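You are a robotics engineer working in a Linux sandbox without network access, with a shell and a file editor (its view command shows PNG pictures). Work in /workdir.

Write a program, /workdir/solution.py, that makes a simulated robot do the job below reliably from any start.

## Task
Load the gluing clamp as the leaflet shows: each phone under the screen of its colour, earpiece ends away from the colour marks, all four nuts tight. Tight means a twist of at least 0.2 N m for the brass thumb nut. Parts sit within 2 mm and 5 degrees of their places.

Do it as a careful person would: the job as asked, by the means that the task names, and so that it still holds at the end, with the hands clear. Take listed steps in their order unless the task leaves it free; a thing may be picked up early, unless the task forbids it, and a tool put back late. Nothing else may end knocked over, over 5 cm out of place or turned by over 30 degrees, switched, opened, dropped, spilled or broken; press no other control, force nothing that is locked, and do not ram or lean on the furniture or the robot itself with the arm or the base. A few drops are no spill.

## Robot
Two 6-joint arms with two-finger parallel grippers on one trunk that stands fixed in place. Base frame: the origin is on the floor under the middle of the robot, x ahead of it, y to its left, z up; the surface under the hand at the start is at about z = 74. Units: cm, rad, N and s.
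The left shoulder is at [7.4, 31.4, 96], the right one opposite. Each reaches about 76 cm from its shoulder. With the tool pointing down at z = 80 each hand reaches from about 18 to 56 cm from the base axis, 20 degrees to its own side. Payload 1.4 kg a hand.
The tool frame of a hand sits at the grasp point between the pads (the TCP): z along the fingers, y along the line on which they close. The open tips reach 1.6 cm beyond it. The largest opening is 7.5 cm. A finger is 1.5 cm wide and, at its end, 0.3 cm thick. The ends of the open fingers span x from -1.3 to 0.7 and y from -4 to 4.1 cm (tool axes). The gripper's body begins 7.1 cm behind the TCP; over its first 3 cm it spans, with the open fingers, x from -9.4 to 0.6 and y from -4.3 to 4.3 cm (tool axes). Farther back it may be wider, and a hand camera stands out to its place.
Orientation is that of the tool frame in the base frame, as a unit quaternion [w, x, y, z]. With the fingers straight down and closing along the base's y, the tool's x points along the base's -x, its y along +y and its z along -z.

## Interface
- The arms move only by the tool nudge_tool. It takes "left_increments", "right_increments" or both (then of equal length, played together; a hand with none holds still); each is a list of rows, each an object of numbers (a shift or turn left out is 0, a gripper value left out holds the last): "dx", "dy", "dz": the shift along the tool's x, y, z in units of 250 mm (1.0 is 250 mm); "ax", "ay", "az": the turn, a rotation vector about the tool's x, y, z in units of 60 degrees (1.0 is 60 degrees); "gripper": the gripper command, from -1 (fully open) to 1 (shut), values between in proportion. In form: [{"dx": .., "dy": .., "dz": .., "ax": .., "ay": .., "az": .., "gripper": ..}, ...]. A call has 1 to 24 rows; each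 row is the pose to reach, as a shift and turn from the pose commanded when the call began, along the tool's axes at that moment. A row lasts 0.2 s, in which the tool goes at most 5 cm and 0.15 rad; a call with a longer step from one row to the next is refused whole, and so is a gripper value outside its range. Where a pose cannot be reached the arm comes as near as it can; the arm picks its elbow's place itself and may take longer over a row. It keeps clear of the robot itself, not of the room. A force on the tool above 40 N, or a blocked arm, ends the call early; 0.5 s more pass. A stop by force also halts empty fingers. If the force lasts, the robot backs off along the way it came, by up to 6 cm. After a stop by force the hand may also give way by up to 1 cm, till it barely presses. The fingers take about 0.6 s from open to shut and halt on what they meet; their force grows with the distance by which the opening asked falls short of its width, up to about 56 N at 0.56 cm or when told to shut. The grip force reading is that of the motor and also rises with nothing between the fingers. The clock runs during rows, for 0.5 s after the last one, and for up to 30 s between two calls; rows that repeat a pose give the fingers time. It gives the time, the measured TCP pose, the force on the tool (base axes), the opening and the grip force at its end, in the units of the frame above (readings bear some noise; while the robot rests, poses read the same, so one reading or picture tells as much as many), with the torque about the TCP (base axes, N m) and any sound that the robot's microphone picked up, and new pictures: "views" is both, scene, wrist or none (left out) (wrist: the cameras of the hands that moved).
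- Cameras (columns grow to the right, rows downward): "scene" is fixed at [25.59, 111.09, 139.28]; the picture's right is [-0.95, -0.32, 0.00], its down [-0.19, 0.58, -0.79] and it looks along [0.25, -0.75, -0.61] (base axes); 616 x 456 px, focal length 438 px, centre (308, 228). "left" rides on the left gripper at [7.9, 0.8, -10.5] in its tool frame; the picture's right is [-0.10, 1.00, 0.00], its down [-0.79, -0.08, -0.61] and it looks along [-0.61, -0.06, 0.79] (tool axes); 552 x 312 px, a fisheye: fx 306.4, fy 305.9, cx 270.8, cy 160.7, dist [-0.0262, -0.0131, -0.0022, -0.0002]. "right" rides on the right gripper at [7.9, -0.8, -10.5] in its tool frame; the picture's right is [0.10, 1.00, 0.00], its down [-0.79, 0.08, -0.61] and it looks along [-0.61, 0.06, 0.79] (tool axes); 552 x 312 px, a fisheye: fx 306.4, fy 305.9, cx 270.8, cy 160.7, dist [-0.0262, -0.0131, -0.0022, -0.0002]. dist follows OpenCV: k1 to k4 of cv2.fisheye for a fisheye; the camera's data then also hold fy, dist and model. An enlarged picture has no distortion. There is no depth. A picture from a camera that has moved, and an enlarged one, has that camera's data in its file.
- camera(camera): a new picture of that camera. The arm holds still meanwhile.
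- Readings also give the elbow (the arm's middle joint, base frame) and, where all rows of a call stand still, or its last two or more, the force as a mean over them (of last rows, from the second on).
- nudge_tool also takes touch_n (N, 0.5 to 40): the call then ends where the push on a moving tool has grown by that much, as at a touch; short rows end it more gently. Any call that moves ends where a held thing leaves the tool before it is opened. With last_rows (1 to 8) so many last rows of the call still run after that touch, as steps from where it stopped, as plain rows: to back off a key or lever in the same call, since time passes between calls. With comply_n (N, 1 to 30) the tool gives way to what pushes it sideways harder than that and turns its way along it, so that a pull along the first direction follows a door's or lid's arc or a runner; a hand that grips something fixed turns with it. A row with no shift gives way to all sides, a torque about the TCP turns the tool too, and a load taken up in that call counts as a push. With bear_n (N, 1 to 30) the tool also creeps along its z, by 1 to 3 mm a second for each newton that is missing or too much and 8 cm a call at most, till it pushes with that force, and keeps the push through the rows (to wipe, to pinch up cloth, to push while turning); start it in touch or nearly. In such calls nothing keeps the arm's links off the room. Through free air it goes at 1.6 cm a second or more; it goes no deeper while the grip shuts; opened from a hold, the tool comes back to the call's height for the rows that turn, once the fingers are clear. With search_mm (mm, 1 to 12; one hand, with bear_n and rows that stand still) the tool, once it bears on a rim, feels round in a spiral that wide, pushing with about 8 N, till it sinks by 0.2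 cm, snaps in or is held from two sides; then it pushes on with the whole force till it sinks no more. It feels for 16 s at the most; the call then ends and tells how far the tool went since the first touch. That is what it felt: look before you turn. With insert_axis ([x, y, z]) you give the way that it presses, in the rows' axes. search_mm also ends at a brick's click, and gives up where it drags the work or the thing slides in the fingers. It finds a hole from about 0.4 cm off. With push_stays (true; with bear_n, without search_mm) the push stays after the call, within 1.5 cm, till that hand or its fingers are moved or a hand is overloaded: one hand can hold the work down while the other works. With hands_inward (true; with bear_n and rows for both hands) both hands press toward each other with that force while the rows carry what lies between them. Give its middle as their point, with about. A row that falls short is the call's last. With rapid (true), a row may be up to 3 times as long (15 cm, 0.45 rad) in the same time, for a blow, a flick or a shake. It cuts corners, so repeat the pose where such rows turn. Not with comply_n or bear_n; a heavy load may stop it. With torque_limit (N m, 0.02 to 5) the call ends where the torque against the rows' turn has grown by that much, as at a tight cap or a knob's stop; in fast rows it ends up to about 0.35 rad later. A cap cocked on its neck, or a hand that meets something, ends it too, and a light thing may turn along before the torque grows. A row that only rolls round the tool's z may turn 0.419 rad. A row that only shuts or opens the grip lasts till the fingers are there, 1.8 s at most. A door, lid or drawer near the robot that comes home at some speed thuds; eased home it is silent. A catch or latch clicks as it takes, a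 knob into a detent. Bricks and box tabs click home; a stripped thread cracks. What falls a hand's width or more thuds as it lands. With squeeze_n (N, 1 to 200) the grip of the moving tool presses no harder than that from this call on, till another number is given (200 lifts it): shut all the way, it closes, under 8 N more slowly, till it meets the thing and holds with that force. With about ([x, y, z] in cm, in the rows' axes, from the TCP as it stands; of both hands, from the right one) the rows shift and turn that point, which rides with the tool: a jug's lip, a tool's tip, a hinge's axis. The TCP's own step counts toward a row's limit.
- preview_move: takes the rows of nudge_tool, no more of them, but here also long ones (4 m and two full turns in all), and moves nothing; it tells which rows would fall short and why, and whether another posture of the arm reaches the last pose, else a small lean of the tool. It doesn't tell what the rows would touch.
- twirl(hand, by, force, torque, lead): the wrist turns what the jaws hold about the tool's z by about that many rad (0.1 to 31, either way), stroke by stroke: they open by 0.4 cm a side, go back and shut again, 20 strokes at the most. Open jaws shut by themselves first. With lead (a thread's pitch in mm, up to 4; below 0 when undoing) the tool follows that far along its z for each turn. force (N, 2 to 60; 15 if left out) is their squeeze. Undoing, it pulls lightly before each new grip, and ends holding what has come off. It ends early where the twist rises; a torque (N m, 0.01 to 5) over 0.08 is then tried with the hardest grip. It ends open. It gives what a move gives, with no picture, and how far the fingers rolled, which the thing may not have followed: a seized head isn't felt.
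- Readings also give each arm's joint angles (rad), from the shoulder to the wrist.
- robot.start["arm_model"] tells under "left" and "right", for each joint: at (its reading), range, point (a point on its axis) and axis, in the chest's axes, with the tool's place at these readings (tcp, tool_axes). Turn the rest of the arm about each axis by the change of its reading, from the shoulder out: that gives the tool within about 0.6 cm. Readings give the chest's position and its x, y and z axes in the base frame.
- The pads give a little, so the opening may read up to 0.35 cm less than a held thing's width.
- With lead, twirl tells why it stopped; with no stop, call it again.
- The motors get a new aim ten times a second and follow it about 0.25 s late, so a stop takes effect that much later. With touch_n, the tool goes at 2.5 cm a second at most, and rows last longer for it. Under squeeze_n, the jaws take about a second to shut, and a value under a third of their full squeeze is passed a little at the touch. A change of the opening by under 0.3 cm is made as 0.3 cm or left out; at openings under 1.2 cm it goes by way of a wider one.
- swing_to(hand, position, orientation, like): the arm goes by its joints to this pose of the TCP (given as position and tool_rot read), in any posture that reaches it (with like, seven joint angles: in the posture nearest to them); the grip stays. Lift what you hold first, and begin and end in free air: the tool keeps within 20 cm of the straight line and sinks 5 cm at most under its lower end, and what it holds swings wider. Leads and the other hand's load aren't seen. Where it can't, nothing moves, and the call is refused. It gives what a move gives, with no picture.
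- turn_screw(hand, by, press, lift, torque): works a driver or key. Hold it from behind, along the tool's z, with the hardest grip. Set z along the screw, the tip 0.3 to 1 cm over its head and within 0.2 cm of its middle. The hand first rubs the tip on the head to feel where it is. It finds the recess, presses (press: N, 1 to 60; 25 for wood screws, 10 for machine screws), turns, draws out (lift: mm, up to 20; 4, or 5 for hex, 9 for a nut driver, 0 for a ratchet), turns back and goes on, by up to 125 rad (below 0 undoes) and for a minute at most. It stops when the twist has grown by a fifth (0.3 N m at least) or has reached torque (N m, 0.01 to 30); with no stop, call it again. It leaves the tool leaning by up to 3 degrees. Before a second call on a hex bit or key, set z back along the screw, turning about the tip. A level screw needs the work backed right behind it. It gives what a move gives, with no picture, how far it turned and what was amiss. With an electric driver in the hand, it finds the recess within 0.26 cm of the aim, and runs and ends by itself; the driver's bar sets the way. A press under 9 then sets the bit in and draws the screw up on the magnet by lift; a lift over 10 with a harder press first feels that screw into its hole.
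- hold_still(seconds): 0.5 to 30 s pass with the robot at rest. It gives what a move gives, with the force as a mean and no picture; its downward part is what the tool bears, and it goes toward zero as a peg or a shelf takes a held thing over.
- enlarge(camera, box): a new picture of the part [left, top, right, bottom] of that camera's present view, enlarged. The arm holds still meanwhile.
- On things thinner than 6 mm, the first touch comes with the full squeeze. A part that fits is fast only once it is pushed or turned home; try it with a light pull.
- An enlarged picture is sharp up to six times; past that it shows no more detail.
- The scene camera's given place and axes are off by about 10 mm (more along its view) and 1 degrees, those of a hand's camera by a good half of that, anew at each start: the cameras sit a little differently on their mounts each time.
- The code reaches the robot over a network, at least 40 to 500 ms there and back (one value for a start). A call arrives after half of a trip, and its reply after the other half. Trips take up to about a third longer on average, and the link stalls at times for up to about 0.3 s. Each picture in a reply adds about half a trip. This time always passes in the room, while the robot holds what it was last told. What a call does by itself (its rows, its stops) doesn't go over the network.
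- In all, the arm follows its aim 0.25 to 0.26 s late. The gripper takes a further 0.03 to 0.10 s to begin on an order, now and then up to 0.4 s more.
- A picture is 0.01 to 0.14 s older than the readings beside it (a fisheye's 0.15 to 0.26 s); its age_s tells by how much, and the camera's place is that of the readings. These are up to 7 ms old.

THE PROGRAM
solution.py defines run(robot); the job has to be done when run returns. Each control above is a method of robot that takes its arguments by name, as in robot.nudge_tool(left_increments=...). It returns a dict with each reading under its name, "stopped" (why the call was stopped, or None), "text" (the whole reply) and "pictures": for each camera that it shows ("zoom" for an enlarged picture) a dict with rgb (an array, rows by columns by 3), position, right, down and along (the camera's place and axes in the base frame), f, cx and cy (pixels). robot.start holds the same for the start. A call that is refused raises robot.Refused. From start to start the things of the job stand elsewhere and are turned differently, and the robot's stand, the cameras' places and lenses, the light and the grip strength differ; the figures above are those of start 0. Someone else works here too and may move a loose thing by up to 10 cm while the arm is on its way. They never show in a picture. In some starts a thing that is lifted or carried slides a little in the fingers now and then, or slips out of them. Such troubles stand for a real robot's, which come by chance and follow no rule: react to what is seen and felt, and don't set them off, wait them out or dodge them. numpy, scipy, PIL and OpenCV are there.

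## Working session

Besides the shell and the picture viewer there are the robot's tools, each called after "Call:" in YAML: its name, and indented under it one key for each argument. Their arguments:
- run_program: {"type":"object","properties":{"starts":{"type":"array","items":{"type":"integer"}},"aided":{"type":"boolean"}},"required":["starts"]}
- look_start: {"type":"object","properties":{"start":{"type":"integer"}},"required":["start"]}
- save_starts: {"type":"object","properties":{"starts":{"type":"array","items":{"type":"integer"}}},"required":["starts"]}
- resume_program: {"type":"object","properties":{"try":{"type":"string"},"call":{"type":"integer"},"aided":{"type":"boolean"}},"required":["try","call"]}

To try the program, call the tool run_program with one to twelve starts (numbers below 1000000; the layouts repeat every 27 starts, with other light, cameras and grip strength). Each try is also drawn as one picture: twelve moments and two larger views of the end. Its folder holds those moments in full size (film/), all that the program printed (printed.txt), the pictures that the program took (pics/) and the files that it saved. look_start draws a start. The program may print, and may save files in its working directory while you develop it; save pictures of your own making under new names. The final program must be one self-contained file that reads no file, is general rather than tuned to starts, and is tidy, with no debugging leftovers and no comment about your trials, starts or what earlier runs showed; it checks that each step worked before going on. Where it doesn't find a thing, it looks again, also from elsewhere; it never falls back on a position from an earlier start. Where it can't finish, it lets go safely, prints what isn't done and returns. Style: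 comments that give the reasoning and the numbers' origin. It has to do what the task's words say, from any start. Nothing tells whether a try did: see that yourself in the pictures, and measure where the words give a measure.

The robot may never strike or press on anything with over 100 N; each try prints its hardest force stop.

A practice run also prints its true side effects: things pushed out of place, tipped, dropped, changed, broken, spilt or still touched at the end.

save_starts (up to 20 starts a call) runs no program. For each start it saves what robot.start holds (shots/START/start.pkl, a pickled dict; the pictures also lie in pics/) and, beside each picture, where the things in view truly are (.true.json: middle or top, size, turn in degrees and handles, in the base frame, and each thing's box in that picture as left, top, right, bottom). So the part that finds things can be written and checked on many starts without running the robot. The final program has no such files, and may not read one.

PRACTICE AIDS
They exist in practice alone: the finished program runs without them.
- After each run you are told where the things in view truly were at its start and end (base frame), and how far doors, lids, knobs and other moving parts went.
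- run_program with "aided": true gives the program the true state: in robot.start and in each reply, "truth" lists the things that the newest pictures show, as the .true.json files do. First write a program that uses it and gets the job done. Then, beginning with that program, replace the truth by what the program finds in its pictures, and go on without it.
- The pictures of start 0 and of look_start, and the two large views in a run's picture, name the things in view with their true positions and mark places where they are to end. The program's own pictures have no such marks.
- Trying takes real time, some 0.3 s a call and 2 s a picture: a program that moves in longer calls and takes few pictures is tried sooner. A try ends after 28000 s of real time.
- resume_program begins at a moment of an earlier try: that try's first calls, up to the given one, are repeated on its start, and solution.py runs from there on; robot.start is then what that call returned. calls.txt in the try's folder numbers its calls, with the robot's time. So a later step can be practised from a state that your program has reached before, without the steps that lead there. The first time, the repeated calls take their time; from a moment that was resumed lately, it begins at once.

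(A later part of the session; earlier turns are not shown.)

```bash
cd /workdir && cat src/60_bench.py
```

```text
# ---------------------------------------------------------------- the bench

# Spreads of a guess, as `fit` takes them.
LOOSE = (2.0, 2.0, 0.08, 0.1)  # at an unknown height
LYING = (1.0, 0.3, 0.03, 0.1)  # on the mat, or where it was last seen
LEVEL = (0.5, 0.01, 0.002, 0.05)  # flat on a known support
VIEW_BEND = 0.45  # with less of a bend at the elbow, the readings of the hand's pitch are off by degrees


class Thing:
    def __init__(self, shape, T):
        self.shape, self.T = shape, T
        self.seat = None  # its pose in the bed's frame, once it is in place
        self.held = None  # its pose in the tool frame, while a hand has it
        self.followed = False  # whether it has had a look of its own
        self.doubts, self.leans = 0, 0  # how often it has been checked and found out of place, and found leaning
        self.misses = 0  # how often in a row the fingers have failed to take it
        self.turned, self.snug = 0.0, False  # how far it has been screwed on, in rad, and whether it was ever tight

    def covers(self, points, margin=0.0):
        return (np.abs(apply(inv(self.T), points)[..., :2]) < self.shape.half + margin).all(-1)

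    def overlaps(self, other):
        return self.covers(other.T[:3, 3], 0.5) or other.covers(self.T[:3, 3], 0.5)


class LoadedBed:
    """The bed and the parts in place on it, to be fitted as one shape."""

    half, patches = BED.half, BED.patches

    def __init__(self, things):
        self.parts = [(t.shape, t.seat) for t in things if t.seat is not None]
        self.outlined = [(BED, np.eye(4))]
        # The bed's own edges are the most exact, but the platens and the bars leave too few of them in view.
        if sum(shape is PLATEN for shape, _ in self.parts) == COUNT[PLATEN]:
            self.outlined += [(shape, seat) for shape, seat in self.parts if shape in (PLATEN, BAR)]

    def edge_points(self, eye, step, blur):
        found = []
        for shape, T in self.outlined:
            points, along, out, tint = shape.edge_points(apply(inv(T), eye), step, blur)
            points, keep = apply(T, points), np.ones(len(points), bool)
            for other, seat in self.parts:
                if seat is not T:
                    back = inv(seat)
                    keep[keep] = ~other.solids[0].hides(apply(back, eye), apply(back, points[keep]), 0.06, 0.99)
            found.append((points[keep], along[keep] @ T[:3, :3].T, out[keep] @ T[:3, :3].T, tint[keep]))
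        return map(np.concatenate, zip(*found))


class Obstacles:
    """What a hand could run into: things, and points on them and on whatever else stands about."""

    def __init__(self, things, others, level):
        self.things, self.level = things, level
        # Seen from afar, a thin part may seem sunk into the mat, and would then not count.
        poses = [lifted(t.T, max(0, level + 0.4 + t.shape.thick - t.T[2, 3]) * (t.seat is None)) for t in things]
        self.points = np.vstack([apply(T, t.shape.skin) for T, t in zip(poses, things)] + others)

    def room(self, T, opening):
        """The least distance of the hand from them, but for those that the fingertips may stand on."""
        near, tips = self.points[norm(self.points[:, :2] - T[:2, 3]) < 20], apply(T, fingertips(opening))
        points, above = apply(inv(T), near), near[:, 2] > apply(T, TIP)[2] + 0.3
        fingers = min(body.clearance(points[above]).min(initial=9) for body in finger_bodies(opening))
        # A fingertip is thin enough to pass between the points of a face.
        if fingers < 0.75 and any((t.covers(tips, -0.15) & (apply(inv(t.T), tips)[:, 2] < -0.45)).any()
                                  for t in self.things):
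            return -1
        lowest = min(apply(T, body.vertices)[:, 2].min() for body in (CAMERA_BODY, finger_bodies(opening)[-1]))
        return min(fingers, CAMERA_BODY.clearance(points).min(initial=9), lowest - self.level - 0.4)


def like(shape, T, other):
    """Of the poses in which a shape looks the same as at T, the one with the nearest heading to the other."""
    angle = heading(inv(T) @ other)
    return T @ turn(z=angle - wrap(angle, shape.period) if shape.period else angle)


def from_afar(shape):
    """A shape with the symmetry that this one seems to have: a screen's ends are much alike."""
    return PLATEN if shape.kind == 'screen' else shape


class Bench:
    """Knows where the things are, in one world frame to which both arms are calibrated."""

    # Views over each arm's half of the table, as `Arm.polar` takes them, and others for a second look.
    SWEEP = [(-40, 24, 94, 25, -8), (-40, 39, 93, 20, 0), (0, 38, 92, -15, 0),
             (0, 22, 94, 0, -8), (40, 27, 94, -25, -8), (35, 40, 92, -25, 0)]
    SECOND_SWEEP = [(-55, 34, 95, 0, 0), (-45, 44, 90, 10, 10), (-25, 45, 90, 0, 10), (-20, 30, 92, -40, -5),
                    (-15, 26, 90, 70, 0), (20, 30, 92, 45, -5), (20, 45, 90, 0, 10), (50, 42, 92, 10, 0)]

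    def __init__(self, robot):
        self.robot = robot
        self.left, self.right = self.arms = Arm(robot, 'left'), Arm(robot, 'right')
        self.level = 74.0  # the table's height as the task gives it; the calibration refines it
        self.bed, self.things = None, []
        self.anchor = None  # the bed's pose as the last good view of it had it, made level
        self.stands = []  # those that the screens have been taken off
        self.random = np.random.default_rng(0)

    def park(self, arm):
        rest = arm.polar(-40, 26, self.level + 21)
        if norm(arm.T[:3, 3] - rest[:3, 3]) > 5:
            arm.go(*self.route(arm, rest))

    def travel(self, arm, goal, **options):
        """Takes an empty hand to the goal over everything; the other arm makes way first."""
        self.park(self.arms[arm is self.left])
        arm.go(*self.route(arm, goal), **options)

    def route(self, arm, goal):
        """A nut on a stud's tip reaches 8.3 cm over the table, and the fingertips 1.8 below the TCP."""
        ends, z = (arm.T, goal), self.level + 11.5
        if norm((goal - arm.T)[:2, 3]) < 2 and norm(gap(*ends)[3:]) < 0.15:
            return [goal]
        return [arm.within_reach(shift(z=z - T[2, 3]) @ T) for T in ends if T[2, 3] < z - 1] + [goal]

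    def tour(self, arm, goals):
        pictures = []
        for goal in goals:
            try:
                self.travel(arm, arm.within_reach(goal, VIEW_BEND), opening=7.5)
                pictures.append(arm.look())
            except Trouble as trouble:
                print('A view is left out:', trouble)
        return pictures

    def circle_round(self, arm, point):
        """Views that turn each joint differently, so that their errors can be told apart."""
        return self.tour(arm, [arm.view(point, distance, arm.bearing(point) + yaw * DEG, tilt * DEG)
                               for distance, yaw, tilt in ((23, -55, 0), (27, -20, 25), (21, 0, 0), (23, 55, 0))])

    def detect(self, picture, shapes, fallen=False, trust=LYING):
        """The things of these shapes that the picture shows; of two in one place the likelier counts."""
        x, y, _ = picture.ground((270, 110), self.level)
        found, trust = [], LOOSE if fallen else trust
        for shape in shapes:
            for height in self.level + shape.top + np.array((-0.5, 1.3, 3.2) if fallen else (0,)):
                for T in picture.candidates(shape, shift(x, y, height), 28, COUNT.get(shape, 1) + 2):
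                    seen = picture.sight(shape, T, 0.6, trust)
                    if seen.colour > (0.35 if fallen and shape is NUT else 0.6):
                        seen = self.other_ways(picture, shape, seen, trust, leaning=fallen)
                    if seen.merit > 0.76 and seen.share > 0.55 and seen.cover > 0.55 and seen.count > 20:
                        found.append((Thing(shape, seen.T), seen))
        kept = []
        for thing, seen in sorted(found, key=lambda f: -f[1].merit):
            if thing.shape is BED or not any(other.shape is not BED and thing.overlaps(other) for other, _ in kept):
                kept.append((thing, seen))
        return kept

    @staticmethod
    def other_ways(picture, shape, seen, trust, others=(), leaning=False):
        """The templates tell neither a screen's ends apart, nor how a thing leans."""
        if shape.kind == 'screen' and picture.right_way_round(shape, seen.T, others) < -0.15:
            seen = picture.sight(shape, seen.T @ turn(z=np.pi), 0.4, trust, others)
        tries = [seen]
        if shape is NUT and seen.share < 0.93:
            middle = seen.T[:3, 3] - (0, 0, 0.3)
            tries += [picture.sight(NUT, pose(middle, rot((*axis, 0))), 0.5, (1.0, 0.3, 0.3, 0.05), others)
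                      for axis in np.vstack([circle(0.75, 8), [(0, 0)]])]
            wheels = [picture.sight(NUT, flat(*middle, yaw) @ ON_RIM, 0.6, (1.0, 1.0, 0.08, 0.2), others)
                      for yaw in np.arange(16) * np.pi / 8 if leaning]
            # Of so many guesses, one fits three quarters of its edges to any patch of the yellow floor.
            tries += [wheel for wheel in wheels if wheel.share > 0.8]
        elif leaning and seen.share < 0.8:
            tries += [picture.sight(shape, seen.T @ turn(*axis), 0.6, (1.0, 1.0, 0.2, 0.1), others)
                      for axis in circle(0.25, 4)]
        return max(tries, key=lambda s: s.share - 0.05 * slope(s.T))

    def calibrate(self, sightings):
        """Finds the arms' errors under which all views agree on where each landmark lies flat."""
        shapes = list(dict.fromkeys(shape for _, shape, _ in sightings))
        first = {shape: seen.T for _, shape, seen in sorted(sightings, key=lambda s: s[2].merit)}
        # What the error model leaves over is about 0.1 cm and 0.003 rad.
        floor = np.diag([0.1] * 3 + [0.003] * 3) ** 2
        terms = [(self.arms.index(p.arm), p.q, shapes.index(shape),
                  inv(p.arm.true(p.q)) @ like(from_afar(shape), seen.T, first[shape]),
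                  np.linalg.inv(np.linalg.cholesky(4 * seen.spread + floor))) for p, shape, seen in sightings]
        spreads = np.tile([0.04] * 6 + [0.012] * 3 + [0.008] * 3 + [0.25] * 3, 2)

        def misses(x):
            errors, places = x[:30].reshape(2, 15), x[31:].reshape(-1, 3)
            marks = [flat(u, v, x[30] + shape.top, yaw) for shape, (u, v, yaw) in zip(shapes, places)]
            out = np.array([W @ gap(marks[k], self.arms[i].true(q, errors[i]) @ T) for i, q, k, T, W in terms])
            # A landmark that was mistaken or moved must not pull the rest.
            out /= (1 + (out ** 2).sum(1, keepdims=True) / 12) ** 0.4
            return np.r_[out.ravel(), x[:30] / spreads, (x[30] - 74.0) / 0.3]
        start = np.r_[self.left.errors, self.right.errors, self.level,
                      np.ravel([(*first[shape][:2, 3], heading(first[shape])) for shape in shapes])]
        x = least_squares(misses, start, x_scale='jac', max_nfev=30, ftol=1e-4).x
        self.left.errors, self.right.errors, self.level = x[:15], x[15:30], x[30]
        note('calibrated', x[30], '\n', x[:12] / DEG, x[12:15], '\n', x[15:27] / DEG, x[27:30], '\n', norm(misses(x)[:-31].reshape(-1, 6)))  # dev
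        return {shape: flat(u, v, x[30] + shape.top, yaw) for shape, (u, v, yaw) in zip(shapes, x[31:].reshape(-1, 3))}

    def landmarks(self, pictures):
        """Sightings of the things that there is only one of."""
        shapes = [BED, *PHONE.values(), *SCREEN.values()]
        return [(picture, thing.shape, seen) for picture in pictures
                for thing, seen in self.detect(picture.arm.locate(picture), shapes, trust=LOOSE)
                if seen.share > 0.7 and seen.merit > 0.82]

    def survey(self):
        pictures, sightings = [], []
        for arm in (self.right, self.left):
            taken = self.tour(arm, [arm.polar(*view) for view in self.SWEEP])
            arm.settle_in(taken)
            found = self.landmarks(taken)
            if len(found) < 3 or not any(shape is BED for _, shape, _ in sightings + found) and arm is self.left:
                more = self.tour(arm, [arm.polar(*view) for view in self.SECOND_SWEEP])
                taken, found = taken + more, found + self.landmarks(more)
            # The left arm loads the bed, so it is calibrated there; the right one at the screens.
            near = [seen.T[:3, 3] for _, shape, seen in found if shape.kind == ('bed', 'screen')[arm is self.right]]
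            more = self.circle_round(arm, np.median(near, axis=0)) if near else []
            pictures, sightings = pictures + taken + more, sightings + found + self.landmarks(more)
        if not any(shape is BED for _, shape, _ in sightings):
            raise Trouble('the clamp bed was not found')
        self.anchor = self.calibrate(sightings)[BED]
        self.bed = Thing(BED, self.anchor)
        clues = self.clues(pictures, COUNT)
        self.take_stock(clues)
        for arm in (self.left, self.right):
            if self.missing(COUNT):
                clues += self.clues(self.tour(arm, [arm.polar(*view) for view in self.SECOND_SWEEP]), COUNT)
                self.take_stock(clues)

    def missing(self, shapes):
        """The shapes of which too few are known, and those that they could be taken for."""
        kinds = {shape.kind for shape in shapes if sum(t.shape is shape for t in self.things) < COUNT[shape]}
        return [shape for shape in COUNT if shape.kind in kinds]

    def mistaken(self, picture, thing, seen):
        """Whether a known part of much the same size explains the picture in this place as well."""
        return any(picture.sight(t.shape, t.T, 0.4, LYING).merit > seen.merit - 0.03 for t in self.things
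                   if t.shape.kind != thing.shape.kind and {t.shape, thing.shape}.isdisjoint((BAR, NUT))
                   and t.overlaps(thing))

    def clues(self, pictures, shapes, fallen=False):
        """Sightings of loose things. One that has fallen may lie beside the mat, on another or on the bed."""
        found = []
        for picture in pictures:
            for thing, seen in self.detect(picture.arm.locate(picture), shapes, fallen):
                u, v, _ = apply(inv(self.bed.T), thing.T[:3, 3])
                # Behind the bed stands the leaflet, with drawings of all the parts.
                if (u < 12 or abs(v) > 24) and -0.8 < thing.T[2, 3] - self.level - thing.shape.thick < 7.5:
                    found += [(thing, seen)] * (not self.mistaken(picture, thing, seen))
        return found

    def enter(self, clues):
        """Enters what two sightings agree on, in place of what they contradict; returns what was seen once."""
        groups = {}
        for thing, seen in sorted(clues, key=lambda c: np.trace(c[1].spread[:3, :3]) / (c[1].merit - 0.7) ** 2):
            same = [t for t in groups if t.shape is thing.shape and norm((t.T - thing.T)[:3, 3]) < 1.3
                    and (t.shape is NUT or abs(wrap(heading(t.T) - heading(thing.T), np.pi)) < 0.3)]
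            groups.setdefault((same + [thing])[0], []).append((seen.merit - 0.7) * seen.cover)
        ranked = sorted(groups, key=lambda t: -sum(groups[t]))
        stock = [thing for thing in self.things if thing.seat is not None]

        def fits(thing):
            # A thing may lie on another, but not in it, nor on one of its own kind.
            return sum(t.shape is thing.shape for t in stock) < COUNT[thing.shape] and not any(
                thing.overlaps(t) and (t.shape.kind == thing.shape.kind or abs((t.T - thing.T)[2, 3]) < 0.25)
                for t in stock)
        for thing in [t for t in ranked if len(groups[t]) > 1] + self.things:
            if fits(thing):
                stock.append(thing)
        self.things = stock
        note('stock', *['\n  %s %s %.0f t%.0f n%d v%.2f' % (t.shape.name, t.T[:3, 3], heading(t.T) / DEG, slope(t.T) / DEG, len(groups[t]), sum(groups[t])) + ' -' * (t not in stock) for t in ranked])  # dev
        return [thing for thing in ranked if fits(thing) and not thing.followed]

    def take_stock(self, clues, fallen=False):
        """Enters the clues; a missing thing that was seen only once gets a look of its own."""
        for _ in range(5):
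            leads = self.enter(clues)
            if not leads:
                break
            leads[0].followed = True
            pictures = self.tour(*self.view_of(leads[0].T[:3, 3], 22, self.random.choice((-25, 25))))
            clues += self.clues(pictures, self.missing([leads[0].shape]), fallen)

    def nearer(self, point):
        return min(self.arms, key=lambda arm: norm((point - arm.chain.base)[:2]))

    def view_of(self, point, distance, yaw):
        """The nearer arm, and a view of the point from that many degrees off its bearing."""
        arm = self.nearer(point)
        # Tilting the hand brings the camera nearer to a far point, and tilting it back to a near one.
        tilts = np.arange(0, 0.6, 0.1) * np.sign(norm((point - arm.chain.base)[:2]) - 36)
        views = [arm.view(point, distance, arm.bearing(point) + yaw * DEG, tilt) for tilt in tilts]
        views = [lifted(T, max(0, self.level + 10.5 - T[2, 3])) for T in views]
        return arm, [next((T for T in views if arm.reaches(T, VIEW_BEND)), views[-1])]

    def search(self, shapes, near=None):
        """Looks for missing things: round the place where one was last, else over the whole table."""
        if near is None:
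            # Each time from other places, since glare may whiten a thing from one side.
            tours = [(arm, [arm.polar(*view + self.random.uniform(-1, 1, 5) * (8, 2, 2, 20, 5))])
                     for sweep in (self.SECOND_SWEEP, self.SWEEP) for arm in self.arms for view in sweep]
        else:
            tours = [self.view_of(near, *view) for view in ((27, 0), (29, 50), (29, -50), (21, 20))]
        clues = []
        for tour in tours:
            if self.missing(shapes):
                clues += self.clues(self.tour(*tour), self.missing(shapes), True)
                self.take_stock(clues, True)

    def lose(self, thing):
        """Looks for a thing on whatever lies under its last place, and failing that, round about."""
        points = self.obstacles(thing).points
        under = points[thing.covers(points) & (points[:, 2] < thing.T[2, 3]), 2]
        thing.T = flat(*thing.T[:2, 3], under.max(initial=self.level + 0.4) + thing.shape.thick, heading(thing.T))
        thing.seat, near, agreed = None, thing.T[:3, 3], 0
        for yaw, radius in ((-20, 6), (20, 1.0)):
            for picture in self.tour(*self.view_of(thing.T[:3, 3], 21, yaw)):
                before, seen = thing.T, self.spot(picture, thing, radius, LOOSE)
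                agreed += bool(seen and norm((thing.T - before)[:3, 3]) < radius
                               and not self.mistaken(picture, thing, seen))
        if agreed < 2:
            self.things = [t for t in self.things if t is not thing]
            self.search([thing.shape], near)

    def look_at(self, thing):
        """Refreshes a thing's place; it may have been moved by up to 10 cm."""
        if not any(self.spot(picture, thing, 13) for picture in self.tour(*self.view_of(thing.T[:3, 3], 21, 0))):
            self.lose(thing)
            raise Trouble(f'the {thing.shape.name} was not where it had been seen')

    def over(self, thing):
        """The bodies that may hide some of a thing."""
        return [(t.shape.solids[0], t.T) for t in self.things if (t.T - thing.T)[2, 3] > 0.1]

    def spot(self, picture, thing, radius, trust=LYING):
        """Looks for a thing within the radius of its last place; takes and returns the nearest good match."""
        shape, others, found = thing.shape, self.over(thing), []
        rivals = [t for t in self.things if t is not thing and t.shape.kind == shape.kind]
        yaws = heading(thing.T) + np.arange(-3, 4) * 0.6 / norm(shape.half) if radius < 5 and shape.period else None
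        guesses = picture.candidates(shape, shift(*thing.T[:3, 3]), radius, 3, others, yaws)
        tries = [(thing.T, 0.15), (thing.T, 0.5)] + [(like(from_afar(shape), T, thing.T), 0.5) for T in guesses]
        if shape is NUT and (picture.T - thing.T)[2, 3] < 4.5:
            # Seen edge on, a nut's knurl catches any fit that starts over 0.1 cm off.
            starts = [shift(*picture.T[:3, :2] @ d) @ thing.T for d in grid(-0.8, 0.8, -0.55, 0.55, 0.18)]
            tries.append((max((picture.sight(NUT, T, 0.2, trust) for T in starts), key=lambda s: s.share).T, 0.15))
        for T, reach in tries:
            if any(t.covers(T[:3, 3]) and (t.T - T)[2, 3] > -0.25 for t in rivals):
                continue
            seen = picture.sight(shape, T, reach, trust, others)
            seen = self.other_ways(picture, shape, seen, trust, others, trust is LOOSE)
            note('  spot?', shape.name, seen.share, seen.colour, seen.cover, seen.count, gap(thing.T, seen.T))  # dev
            good = seen.merit > 0.66 or seen.share > 0.8 and seen.colour > 0.1
            if norm((seen.T - thing.T)[:3, 3]) < 0.7:
                # Glare or a flat view takes a face's colour, so in the expected place the edges count for more.
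                good |= seen.share + seen.colour / 2 > 0.9 or seen.share > (0.7 if shape is NUT else 0.8)
            if good and seen.share > 0.55 and seen.cover > 0.35 and seen.count > 30:
                found.append(seen)
        seen = max(found, key=lambda s: s.share + s.colour / 2 - 0.01 * norm((s.T - thing.T)[:2, 3]), default=None)
        if seen:
            seen = picture.polish(shape, seen, trust, others)
            shown(picture, shape, seen)  # dev
            note('  spot', shape.name, seen.share, seen.colour, seen.cover, seen.count, gap(thing.T, like(shape, seen.T, thing.T)))  # dev
            thing.T = like(shape, seen.T, thing.T)
        return seen

    def spot_bed(self, picture):
        """Refreshes the bed's pose, and with it those of the things in place on it."""
        shape, others = LoadedBed(self.things), [(t.shape.solids[0], t.T) for t in self.things if t.seat is None]
        trust = (0.5, 0.3, 0.015, 0.03)
        seen = picture.polish(shape, picture.sight(shape, self.bed.T, 0.5, trust, others), trust, others)
        if seen.share < 0.7:
            # A run of poor views may have led the pose astray, so the search starts afresh.
            tries = [self.anchor] + [self.anchor @ shift(u, v) for u, v in circle(0.6, 4)]
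            tries += picture.candidates(BED, self.anchor, 12, 2, others, np.arange(-12, 13) * 0.03)
            # The hand's pitch is the least sure of the readings.
            tries += [picture.T @ turn(x=by) @ inv(picture.T) @ self.anchor for by in (-0.09, -0.045, 0.045, 0.09)]
            seen = max([seen] + [picture.sight(shape, T, 0.5, (1.0, 0.5, 0.02, 0.05), others) for T in tries],
                       key=lambda s: s.share - 0.5 * slope(s.T) - 0.02 * norm((s.T - self.anchor)[:3, 3]))
        note('  bed', seen.share, seen.count, gap(self.bed.T, seen.T), np.sqrt(np.diag(seen.spread))[:3], gap(self.anchor, seen.T))  # dev
        shown(picture, BED, seen)  # dev
        if seen.share < 0.5 or seen.count < (35 if seen.share > 0.75 else 50):
            return False
        self.move_bed(seen.T)
        if seen.share > 0.7 and seen.count > 300:
            self.anchor = flat(*seen.T[:2, 3], self.anchor[2, 3], heading(seen.T))
        return True

    def spot_round(self, picture, thing):
        """Refreshes what lies beside a thing from the same picture, so that the gaps between them are right."""
        for other in self.things:
            if other is not thing and other.seat is None and norm((other.T - thing.T)[:2, 3]) < 14:
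                self.spot(picture, other, 3)
        if self.bed.covers(thing.T[:3, 3], 7):
            self.spot_bed(picture)

    def move_bed(self, T):
        self.bed.T = T
        for thing in self.things:
            if thing.seat is not None:
                thing.T = T @ thing.seat

    def obstacles(self, but=None):
        # The robot itself, with the room that preview_move asks for: the trunk's front edge and the arms' columns.
        robot = [np.c_[np.full(84, 14.5), np.arange(-42, 42), np.full(84, 83.0)]]
        robot += [arm.chain.base + prism(circle(7), z, z + 2) for arm in self.arms for z in range(84, 104, 4)]
        return Obstacles([t for t in self.things + self.stands + [self.bed] if t is not but], robot, self.level)
```

```bash
cd /workdir && ls runs | tail -30; ls runs/031_start45; cat tools/n.sh
```

```text
029_start35
029_start38
029_start39
029_start40
029_start66
029_start93
030_start14
030_start15
030_start16
030_start17
030_start18
030_start19
030_start20
030_start21
030_start22
030_start23
030_start24
030_start25
031_start120
031_start26
031_start41
031_start43
031_start45
031_start46
031_start48
031_start49
031_start50
031_start52
031_start59
031_start63
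calls.txt
ck_117.pkl
ck_1205.pkl
ck_1300.pkl
ck_146.pkl
ck_150.pkl
ck_165.pkl
ck_201.pkl
ck_203.pkl
ck_238.pkl
ck_263.pkl
ck_298.pkl
ck_300.pkl
ck_331.pkl
ck_361.pkl
ck_365.pkl
ck_380.pkl
ck_414.pkl
ck_416.pkl
ck_448.pkl
ck_486.pkl
ck_491.pkl
ck_503.pkl
ck_524.pkl
ck_555.pkl
ck_558.pkl
ck_560.pkl
ck_615.pkl
ck_651.pkl
ck_653.pkl
ck_656.pkl
ck_66.pkl
ck_689.pkl
ck_723.pkl
ck_726.pkl
ck_755.pkl
ck_788.pkl
ck_790.pkl
ck_862.pkl
ck_943.pkl
ck_95.pkl
film
film.png
log.pkl
notes.txt
pics
printed.txt
seen.pkl
solution.py
#!/bin/bash
# n.sh RUN [from to] : notes without the bulk
f=/workdir/runs/$1/notes.txt
if [ -z "$2" ]; then grep -E "PLAN|RELAY|RAKE|TROUBLE|END|Error|STROKE" $f | cut -c1-${W:-130}
else awk -v a=$2 -v b=$3 '/^\[[0-9]+ [0-9]+\]/{n=substr($1,2)+0} n>=a&&n<=b' $f | grep -vE "${X:-spot\?|pulse|CKPT| go (left|right)}" | cut -c1-${W:-150}; fi
```

```bash
cd /workdir && for r in 031_start45 031_start26; do echo == $r; grep -n -E "CHECK|INSPECT|TROUBLE|PLAN|LAGS|STROKE" runs/$r/notes.txt | cut -c1-200; done
```

```text
== 031_start45
114:[66 200] PLAN white phone [42.93 60.33 75.09] to [0.00 8.40 0.62] hold [-1.15  0.00  1.15] 16.00 roll 0.00
164:[94 259] CHECK white phone [ 0.06 -0.02  0.00  0.00 -0.03  0.15]
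207:[117 302] PLAN gold phone [43.79 55.16 75.25] to [0.00 0.00 0.62] hold [-1.40  0.00  1.18] 8.00 roll 0.10
257:[145 356] CHECK gold phone [ 0.03 -0.01  0.00  0.01 -0.05 -0.08]
307:[165 408] PLAN blue phone [36.91 69.41 75.39] to [ 0.00 -8.40  0.62] hold [-1.15  0.00  1.15] 16.00 roll 0.12
365:[200 472] CHECK blue phone [ 0.05 -0.01  0.01  0.01 -0.11 -0.08]
370:[203 478] INSPECT gold phone 0.97 0.97 1.00 298 [-0.02 -0.00 -0.00 -0.00  0.05 -0.04]
371:[203 478] INSPECT white phone 0.79 0.97 0.97 220 [-0.03  0.05 -0.00 -0.00  0.04  0.03]
372:[203 478] INSPECT blue phone 0.99 0.97 0.90 208 [-0.02 -0.03 -0.00  0.01  0.04  0.00]
375:[203 478] PLAN blue screen [41.84 -0.02 75.44] to [ 0.00 -8.40  0.92] hold [-1.90  0.00  1.50] 8.00 roll 0.10
435:[237 534] CHECK blue screen [ 0.02 -0.04 -0.00 -0.00 -0.01  0.04]
439:[238 536] PLAN white screen [42.06  9.12 75.41] to [0.00 8.40 0.92] hold [-1.15  0.00  1.47] 16.00 roll 0.19
485:[262 576] CHECK white screen [ 0.03 -0.04 -0.01  0.03 -0.05  0.25]
489:[263 579] PLAN gold screen [41.63 -9.08 75.48] to [0.00 0.00 0.92] hold [-1.15  0.00  1.47] 16.00 roll 0.17
548:[297 636] CHECK gold screen [ 0.01 -0.05 -0.01  0.01 -0.02 -0.06]
553:[300 642] INSPECT white screen 0.75 0.90 0.83 142 [-0.00  0.08  0.00  0.01  0.00  0.15]
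554:[300 642] INSPECT blue screen 0.79 0.97 0.76 170 [ 0.02 -0.04 -0.00  0.02 -0.00 -0.30]
555:[300 642] INSPECT gold screen 0.80 0.92 1.00 187 [-0.01 -0.01 -0.00  0.00  0.02 -0.21]
558:[300 642] PLAN pad [59.23 50.68 75.07] to [0.00 8.40 1.72] hold [-0.87  0.00  0.92] 23.00 roll 0.16
611:[330 690] CHECK pad [ 0.08 -0.02  0.00  0.00 -0.08  0.03]
615:[331 693] PLAN pad [59.45 59.75 75.11] to [0.00 0.00 1.72] hold [-2.18  0.00  0.78] 34.00 roll 0.02
666:[360 742] CHECK pad [ 0.00  0.04  0.00  0.01 -0.09  0.12]
714:[380 798] PLAN pad [57.26 64.48 75.23] to [ 0.00 -8.40  1.72] hold [0.18 0.00 0.69] 39.00 roll 0.10
772:[413 855] CHECK pad [ 0.01 -0.03  0.01  0.06  0.17 -0.18]
777:[416 861] INSPECT pad 0.67 1.00 0.87 66 [-0.08  0.01  0.00  0.00  0.00  0.08]
778:[416 861] INSPECT pad 0.75 1.00 1.00 88 [-0.05 -0.03 -0.00 -0.00  0.03 -0.36]
779:[416 861] INSPECT pad 0.68 1.00 0.88 72 [ 0.02 -0.01 -0.00  0.00  0.01 -0.01]
782:[416 861] PLAN platen [55.01  8.20 74.91] to [0.00 8.40 2.52] hold [-1.65  0.00  0.97] 16.00 roll 0.18
839:[447 911] CHECK platen [ 0.01  0.06 -0.01  0.02 -0.07  0.18]
843:[448 914] PLAN platen [58.10 -0.24 75.07] to [0.00 0.00 2.52] hold [-2.54  0.00  0.85] 29.00 roll 0.16
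904:[485 978] CHECK platen [-0.01 -0.01 -0.01  0.03  0.07  0.13]
991:[524 1069] PLAN platen [41.88 -0.36 76.12] to [ 0.00 -8.40  2.52] hold [ 1.90 -0.00  1.00] 8.00 roll 0.16
1044:[554 1122] CHECK platen [ 0.02 -0.00  0.09 -0.32 -2.02 -0.46]
1048:[555 1125] PLAN platen [56.91 21.21 78.33] to [ 0.00 -8.40  2.52] hold [ 1.15 -0.00  0.97] 16.00 roll 0.16
1061:[558 1127] CHECK platen [-0.02  0.03 -0.00  0.01  0.07 -0.14]
1065:[560 1131] INSPECT platen 0.85 0.88 1.00 106 [-0.11 -0.01 -0.00  0.00 -0.01 -0.21]
1066:[560 1131] INSPECT platen 0.57 0.66 0.84 54 [-0.11 -0.01  0.00  0.00  0.00 -0.35]
1067:[560 1131] INSPECT platen 0.70 0.70 0.86 76 [-0.15  0.00 -0.00  0.01 -0.00  0.02]
1070:[560 1131] PLAN bar [44.82 29.88 75.24] to [-3.60  0.00  3.52] hold [2.65 0.00 0.87] 16.00 roll 0.14
1164:[614 1229] CHECK bar [ 0.12 -0.12  0.17 -0.40  0.01  0.30]
1169:[615 1233] PLAN bar [40.56 30.03 75.12] to [3.60 0.00 3.52] hold [2.65 0.00 0.87] 16.00 roll 6.27
1235:[650 1308] CHECK bar [-0.01  0.03  0.21  0.82 -0.21 -0.03]
1240:[653 1317] INSPECT platen 0.95 0.47 0.54 60 [-0.07 -0.01 -0.00  0.00 -0.00 -0.07]
1241:[653 1317] INSPECT platen 0.54 0.51 0.50 33 [-0.05 -0.02 -0.00 -0.00  0.00 -0.22]
1242:[653 1317] INSPECT platen 0.70 0.48 0.50 43 [-0.02 -0.01 -0.00  0.00 -0.00  0.08]
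1245:[653 1317] PLAN nut [33.36 15.58 75.33] to [ 3.60 13.30  5.70] hold [-0.26 -0.95  0.55] 29.00 roll 0.00
1253:[656 1325] PLAN nut [33.45 15.51 75.84] to [ 3.60 13.30  5.70] hold [0.49 0.86 0.55] 29.00 roll 0.00
1308:[688 1390] CHECK nut [-0.10 -0.01  0.03  0.24 -0.22 -0.00]
1312:[689 1394] PLAN nut [35.36 26.44 75.66] to [  3.60 -13.30   5.70] hold [0.00 0.87 0.62] 23.00 roll 0.00
1370:[722 1454] CHECK nut [-0.24  0.04  0.09  0.40 -0.13 -0.00]
1374:[723 1457] PLAN nut [34.02 44.09 75.32] to [-3.60 13.30  5.70] hold [0.00 0.73 0.67] 16.00 roll 0.00
1384:[726 1464] PLAN nut [34.15 44.20 76.00] to [-3.60 13.30  5.70] hold [-0.64 -0.37  0.67] 16.00 roll 0.00
1437:[754 1516] CHECK nut [-0.08 -0.00 -0.01 -0.43  0.08 -0.00]
1441:[755 1519] PLAN nut [35.84 22.17 75.70] to [ -3.60 -13.30   5.70] hold [-0.15 -0.55  0.70] 8.00 roll 0.00
1498:[787 1576] CHECK nut [-0.06  0.04 -0.10  0.04  0.17  0.00]
1503:[790 1583] INSPECT platen 0.80 0.49 0.55 52 [-0.09 -0.01 -0.00  0.00 -0.00 -0.17]
1504:[790 1583] INSPECT platen 0.47 0.57 0.49 28 [-0.09 -0.03  0.00  0.00 -0.00 -0.08]
1505:[790 1583] INSPECT platen 0.68 0.59 0.50 42 [-0.05 -0.01 -0.00  0.00 -0.00  0.16]
1507:[790 1583] STROKE [-3.60 13.30  5.70] -12.61 8.00 [ 85.94 -85.94]
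1576:[862 1762] STROKE [ -3.60 -13.30   5.70] -12.62 8.00 [ 85.94 -85.94]
1669:[943 1961] STROKE [-3.60 13.30  5.70] -11.88 8.00 [ 71.62 -71.62]
1689:[967 2006] STROKE [ -3.60 -13.30   5.70] -11.89 8.00 [ 71.62 -71.62]
1709:[991 2048] STROKE [-3.60 13.30  5.70] -11.88 8.00 [ 71.62 -71.62]
1723:[1013 2088] STROKE [ -3.60 -13.30   5.70] -11.89 8.00 [ 71.62 -71.62]
1737:[1035 2126] STROKE [-3.60 13.30  5.70] -11.88 8.00 [ 71.62 -71.62]
1751:[1057 2166] STROKE [ -3.60 -13.30   5.70] -11.89 8.00 [ 71.62 -71.62]
1765:[1079 2204] STROKE [-3.60 13.30  5.70] -11.88 8.00 [ 71.62 -71.62]
1779:[1097 2238] STROKE [ -3.60 -13.30   5.70] -11.89 8.00 [ 71.62 -71.62]
1799:[1115 2269] STROKE [ 3.60 13.30  5.70] -8.81 29.00 [ 50.13 -50.13]
1918:[1205 2483] STROKE [  3.60 -13.30   5.70] -9.00 29.00 [ 50.13 -50.13]
2051:[1300 2708] STROKE [ 3.60 13.30  5.70] -8.81 29.00 [ 50.13 -50.13]
2078:[1322 2749] STROKE [  3.60 -13.30   5.70] -9.00 29.00 [ 50.13 -50.13]
2098:[1342 2784] STROKE [ 3.60 13.30  5.70] -8.81 29.00 [ 50.13 -50.13]
2118:[1362 2821] STROKE [  3.60 -13.30   5.70] -9.00 29.00 [ 50.13 -50.13]
2138:[1382 2856] STROKE [ 3.60 13.30  5.70] -8.81 29.00 [ 50.13 -50.13]
2158:[1402 2893] STROKE [  3.60 -13.30   5.70] -9.00 29.00 [ 50.13 -50.13]
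2178:[1422 2928] STROKE [ 3.60 13.30  5.70] -8.81 29.00 [ 50.13 -50.13]
2198:[1442 2965] STROKE [  3.60 -13.30   5.70] -9.00 29.00 [ 50.13 -50.13]
2233:[1466 3010] STROKE [ 3.60 13.30  5.70] -8.81 29.00 [ 50.13 -50.13]
2253:[1486 3048] STROKE [  3.60 -13.30   5.70] -9.00 29.00 [ 50.13 -50.13]
2274:[1503 3078] STROKE [ 3.60 13.30  5.70] -8.81 29.00 [ 50.13 -50.13]
2294:[1516 3102] STROKE [-3.60 13.30  5.70] -11.88 8.00 [ 71.62 -71.62]
2308:[1528 3121] STROKE [ -3.60 -13.30   5.70] -11.89 8.00 [ 71.62 -71.62]
2322:[1538 3137] STROKE [ 3.60 13.30  5.70] -8.81 29.00 [ 50.13 -50.13]
2342:[1552 3161] STROKE [  3.60 -13.30   5.70] -9.00 29.00 [ 50.13 -50.13]
== 031_start26
131:[65 180] PLAN gold phone [47.82 41.76 74.80] to [0.00 0.00 0.62] hold [-1.37  0.00  1.10] 23.00 roll 0.00
154:[78 215] TROUBLE the left arm stopped: stopped in row 12 (left hand): the held thing left the tool; the commanded pose is now the measured one
174:[89 232] PLAN gold phone [48.44 32.70 76.14] to [0.00 0.00 0.62] hold [-1.37  0.00  1.10] 23.00 roll 0.00
238:[125 278] CHECK gold phone [ 0.07 -0.03  0.02 -0.01 -0.06 -0.10]
242:[126 280] PLAN white phone [50.09 51.44 74.82] to [0.00 8.40 0.62] hold [-0.37  0.00  1.10] 23.00 roll 0.12
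302:[160 326] CHECK white phone [ 0.07  0.01  0.02 -0.02 -0.07 -0.14]
349:[188 375] PLAN blue phone [48.48 40.68 75.05] to [ 0.00 -8.40  0.62] hold [-0.04  0.00  1.03] 29.00 roll 0.09
474:[272 488] CHECK blue phone [ 0.07  0.00  0.01  0.06 -0.21 -0.05]
479:[275 494] INSPECT gold phone 0.94 0.97 1.00 289 [-0.03 -0.02 -0.00  0.00  0.06 -0.12]
480:[275 494] INSPECT white phone 0.95 0.98 0.95 258 [-0.02  0.03 -0.00 -0.02  0.05  0.15]
481:[275 494] INSPECT blue phone 1.00 0.97 0.93 194 [-0.01 -0.05 -0.00 -0.00  0.05 -0.02]
484:[275 494] PLAN white screen [48.22 -0.39 75.31] to [0.00 8.40 0.92] hold [-0.87  0.00  1.42] 23.00 roll 0.09
510:[289 516] TROUBLE the left arm stopped: stopped in row 8 (left hand): the held thing left the tool; the commanded pose is now the measured one
529:[300 544] INSPECT gold phone 0.94 0.95 1.00 300 [-0.03 -0.02 -0.00  0.00  0.05 -0.11]
530:[300 544] INSPECT white phone 0.93 0.96 0.97 257 [-0.02  0.04 -0.00 -0.02  0.06  0.08]
531:[300 544] INSPECT blue phone 1.00 0.96 0.91 192 [-0.01 -0.05 -0.00 -0.00  0.05 -0.04]
534:[300 544] PLAN white screen [48.77  0.18 75.50] to [0.00 8.40 0.92] hold [-0.37  0.00  1.42] 23.00 roll 0.09
573:[322 580] TROUBLE the left arm does not reach [62.40 29.30 78.00]
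590:[335 602] INSPECT gold phone 0.93 0.97 1.00 287 [-0.03 -0.01 -0.00  0.00  0.06 -0.10]
591:[335 602] INSPECT white phone 0.91 0.98 0.95 248 [-0.02  0.03 -0.00 -0.02  0.05 -0.01]
592:[335 602] INSPECT blue phone 1.00 0.97 0.91 192 [-0.01 -0.05 -0.00 -0.00  0.05 -0.04]
595:[335 602] PLAN blue screen [48.17 -9.50 75.45] to [ 0.00 -8.40  0.92] hold [-0.18  0.00  1.28] 34.00 roll 0.12
662:[377 659] CHECK blue screen [ 0.08 -0.04  0.01 -0.04 -0.10 -0.02]
690:[392 687] TROUBLE the right arm stopped: stopped in row 6 (right hand): the held thing left the tool; the commanded pose is now the measured one
708:[402 706] INSPECT gold phone 0.95 0.97 1.00 301 [-0.03 -0.02 -0.00  0.00  0.06 -0.15]
709:[402 706] INSPECT blue screen 0.49 0.98 0.79 104 [-0.02 -0.04 -0.00  0.01  0.01 -0.18]
710:[402 706] INSPECT white phone 0.92 0.98 0.97 253 [-0.02  0.03 -0.00 -0.01  0.06 -0.01]
754:[426 744] PLAN gold screen [48.06 -9.28 75.44] to [0.00 0.00 0.92] hold [-1.54  0.00  1.35] 29.00 roll 0.08
820:[467 812] CHECK gold screen [ 0.04 -0.01  0.01 -0.03 -0.05  0.01]
824:[468 815] PLAN white screen [48.86 -0.10 75.55] to [0.00 8.40 0.92] hold [0.96 0.00 1.35] 29.00 roll 0.00
892:[509 870] CHECK white screen [ 0.11 -0.00 -0.01  0.02 -0.10  0.00]
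897:[512 874] INSPECT white screen 0.89 0.94 0.88 177 [-0.02  0.04 -0.00  0.00  0.00  0.01]
898:[512 874] INSPECT blue screen 0.52 0.98 0.84 113 [-0.03 -0.04 -0.00  0.01  0.01 -0.06]
899:[512 874] INSPECT gold screen 0.91 0.91 1.00 213 [-0.04 -0.02 -0.00  0.00 -0.00 -0.06]
902:[512 874] PLAN pad [64.02 41.82 75.00] to [0.00 8.40 1.72] hold [-0.54  0.00  0.85] 29.00 roll 0.08
979:[559 939] CHECK pad [ 0.02 -0.01 -0.00 -0.00 -0.03 -0.21]
983:[560 941] PLAN pad [67.52 54.13 75.03] to [0.00 0.00 1.72] hold [-5.32  0.00  0.69] 39.00 roll 0.03
1051:[604 1012] CHECK pad [ 0.09  0.03  0.00 -0.01 -0.07  0.17]
1090:[625 1062] PLAN pad [63.19 59.04 75.02] to [ 0.00 -8.40  1.72] hold [-4.18  0.00  0.78] 34.00 roll 0.10
1153:[659 1109] CHECK pad [ 0.03  0.02  0.00 -0.02  0.07 -0.03]
1158:[662 1114] INSPECT pad 0.60 1.00 0.91 61 [-0.11  0.00 -0.00 -0.00  0.01 -0.11]
1159:[662 1114] INSPECT pad 0.95 0.99 1.00 112 [-0.04 -0.01 -0.00  0.00  0.01 -0.04]
1160:[662 1114] INSPECT pad 0.99 1.00 0.83 99 [-0.02 -0.07 -0.00  0.01  0.00 -0.20]
1163:[662 1114] PLAN platen [58.71 -0.71 75.01] to [0.00 8.40 2.52] hold [ 0.68 -0.00  0.78] 34.00 roll 0.15
1255:[721 1190] CHECK platen [-0.04  0.05 -0.02  0.03  0.02 -0.01]
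1301:[747 1236] PLAN platen [47.94 -9.45 76.02] to [0.00 0.00 2.52] hold [-1.87  0.00  0.92] 23.00 roll 0.18
1393:[806 1316] CHECK platen [-0.04 -0.02 -0.01  0.04  0.08 -0.04]
1490:[856 1423] PLAN platen [48.10 -0.58 76.07] to [ 0.00 -8.40  2.52] hold [-1.04  0.00  0.85] 29.00 roll 0.06
1553:[897 1490] CHECK platen [ 0.06 -0.00 -0.01  0.01  0.02 -0.00]
1558:[900 1495] INSPECT platen 0.98 0.72 1.00 122 [-0.02  0.00 -0.00  0.00  0.03 -0.08]
1559:[900 1495] INSPECT platen 0.96 0.51 0.82 100 [ 0.00 -0.07 -0.00  0.01  0.02 -0.22]
1560:[900 1495] INSPECT platen 0.72 0.67 0.89 75 [-0.01 -0.00 -0.00 -0.00  0.02 -0.06]
1563:[900 1495] PLAN bar [50.31 20.67 75.14] to [-3.60  0.00  3.52] hold [-2.43  0.00  0.82] 23.00 roll 3.92
1641:[942 1559] CHECK bar [0.03 0.13 0.11 0.30 0.11 0.06]
1647:[945 1566] LAGS [5.70 1.90] [0.00 0.00 0.00 0.00 0.00 0.00]
1669:[968 1599] LAGS [2.11 1.49] [-2.08  0.14 -0.13  0.02  0.55  6.84]
1686:[986 1625] LAGS [-0.54  1.39] [-3.52  0.39 -0.11 -0.03  0.59 12.37]
1690:[986 1625] PLAN bar [45.64 20.62 75.24] to [3.60 0.00 3.52] hold [-0.26  0.00  0.75] 29.00 roll 7.27
1778:[1037 1708] CHECK bar [0.05 0.21 0.12 0.36 0.09 0.08]
1783:[1040 1714] INSPECT platen 0.69 0.37 0.54 42 [-0.14 -0.06 -0.00  0.00 -0.00  0.26]
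1784:[1040 1714] INSPECT platen 0.98 0.56 0.40 48 [-0.00 -0.06 -0.00  0.01 -0.00 -0.39]
1785:[1040 1714] INSPECT platen 0.80 0.55 0.39 28 [ 0.01 -0.03  0.00  0.00  0.00  0.12]
1788:[1040 1714] PLAN nut [41.15 10.25 75.53] to [ 3.60 13.30  5.70] hold [-0.62 -0.62  0.62] 23.00 roll 0.00
1826:[1057 1740] TROUBLE the left arm stopped: stopped in row 12 (left hand): the held thing left the tool; the commanded pose is now the measured one
1841:[1066 1755] INSPECT platen 0.52 0.38 0.54 32 [-0.15 -0.02 -0.00  0.00 -0.00  0.05]
1842:[1066 1755] INSPECT platen 0.98 0.57 0.42 47 [-0.01 -0.05 -0.00  0.01 -0.00 -0.21]
1843:[1066 1755] INSPECT platen 0.88 0.67 0.39 29 [ 0.01 -0.03  0.00  0.00 -0.00  0.02]
1885:[1083 1802] PLAN nut [37.90  5.49 75.57] to [ 3.60 13.30  5.70] hold [-0.44  0.76  0.62] 23.00 roll 0.00
1941:[1114 1847] CHECK nut [-0.06 -0.00 -0.04 -0.17 -0.91  0.00]
1945:[1115 1850] PLAN nut [40.92 16.99 75.55] to [  3.60 -13.30   5.70] hold [0.30 1.12 0.39] 39.00 roll 0.00
1955:[1118 1857] PLAN nut [41.02 16.75 75.82] to [  3.60 -13.30   5.70] hold [-0.58 -1.00  0.39] 39.00 roll 0.00
2022:[1157 1931] CHECK nut [-0.03  0.01 -0.10 -0.17 -0.28  0.00]
2026:[1158 1935] PLAN nut [41.01 23.97 75.27] to [-3.60 13.30  5.70] hold [-0.55 -0.15  0.70] 8.00 roll 0.00
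2036:[1160 1940] PLAN nut [41.00 24.05 75.83] to [-3.60 13.30  5.70] hold [0.15 0.55 0.70] 8.00 roll 0.00
2094:[1194 1990] CHECK nut [-0.08 -0.01 -0.05 -0.11 -0.20  0.00]
2133:[1209 2036] PLAN nut [42.13 18.33 75.84] to [ -3.60 -13.30   5.70] hold [-0.49 -0.86  0.55] 29.00 roll 0.00
2200:[1251 2101] CHECK nut [-0.00  0.00 -0.10 -0.04  0.14 -0.00]
2205:[1254 2106] INSPECT platen 0.64 0.32 0.54 39 [-0.04 -0.02 -0.00  0.00 -0.00  0.41]
2206:[1254 2106] INSPECT platen 1.00 0.57 0.36 46 [ 0.01 -0.06 -0.00  0.00 -0.01 -0.35]
2207:[1254 2106] INSPECT platen 0.98 0.59 0.44 42 [ 0.03 -0.02  0.00  0.00 -0.00 -0.58]
2209:[1254 2106] STROKE [-3.60 13.30  5.70] -12.62 8.00 [ 85.94 -85.94]
2290:[1330 2272] STROKE [ -3.60 -13.30   5.70] -8.40 34.00 [ 50.13 -50.13]
2457:[1431 2489] STROKE [-3.60 13.30  5.70] -11.89 8.00 [ 71.62 -71.62]
2471:[1453 2524] STROKE [ -3.60 -13.30   5.70] -8.40 34.00 [ 50.13 -50.13]
2486:[1471 2551] STROKE [-3.60 13.30  5.70] -11.89 8.00 [ 71.62 -71.62]
2500:[1493 2586] STROKE [ -3.60 -13.30   5.70] -8.40 34.00 [ 50.13 -50.13]
2516:[1511 2613] STROKE [-3.60 13.30  5.70] -11.89 8.00 [ 71.62 -71.62]
2536:[1535 2651] STROKE [ -3.60 -13.30   5.70] -8.40 34.00 [ 50.13 -50.13]
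2552:[1553 2678] STROKE [-3.60 13.30  5.70] -11.89 8.00 [ 71.62 -71.62]
2566:[1574 2710] STROKE [ -3.60 -13.30   5.70] -8.40 34.00 [ 50.13 -50.13]
2589:[1595 2743] STROKE [ -3.60 -13.30   5.70] -8.40 34.00 [ 50.13 -50.13]
2611:[1620 2778] STROKE [ 3.60 13.30  5.70] -10.11 29.00 [ 64.46 -64.46]
2704:[1691 2949] STROKE [  3.60 -13.30   5.70] -4.34 43.00 [ 35.81 -35.81]
2902:[1818 3194] STROKE [ 3.60 13.30  5.70] -10.11 29.00 [ 64.46 -64.46]
2928:[1843 3234] STROKE [  3.60 -13.30   5.70] -4.34 43.00 [ 35.81 -35.81]
2951:[1861 3262] STROKE [ 3.60 13.30  5.70] -10.11 29.00 [ 64.46 -64.46]
2978:[1886 3303] STROKE [  3.60 -13.30   5.70] -4.34 43.00 [ 35.81 -35.81]
3000:[1904 3332] STROKE [ 3.60 13.30  5.70] -10.11 29.00 [ 64.46 -64.46]
3027:[1929 3372] STROKE [  3.60 -13.30   5.70] -4.34 43.00 [ 35.81 -35.81]
3050:[1947 3401] STROKE [ 3.60 13.30  5.70] -10.11 29.00 [ 64.46 -64.46]
3070:[1970 3437] STROKE [  3.60 -13.30   5.70] -4.34 43.00 [ 35.81 -35.81]
3093:[1988 3467] STROKE [ 3.60 13.30  5.70] -10.11 29.00 [ 64.46 -64.46]
3107:[2003 3490] STROKE [  3.60 -13.30   5.70] -4.34 43.00 [ 35.81 -35.81]
3122:[2018 3512] STROKE [  3.60 -13.30   5.70] -4.34 43.00 [ 35.81 -35.81]
3144:[2035 3539] STROKE [  3.60 -13.30   5.70] -4.34 43.00 [ 35.81 -35.81]
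3167:[2055 3569] STROKE [  3.60 -13.30   5.70] -4.34 43.00 [ 35.81 -35.81]
3183:[2074 3597] STROKE [-3.60 13.30  5.70] -11.89 8.00 [ 71.62 -71.62]
3203:[2086 3618] STROKE [ -3.60 -13.30   5.70] -8.40 34.00 [ 50.13 -50.13]
3218:[2095 3631] STROKE [ 3.60 13.30  5.70] -10.11 29.00 [ 64.46 -64.46]
3232:[2104 3644] STROKE [  3.60 -13.30   5.70] -4.34 43.00 [ 35.81 -35.81]
```

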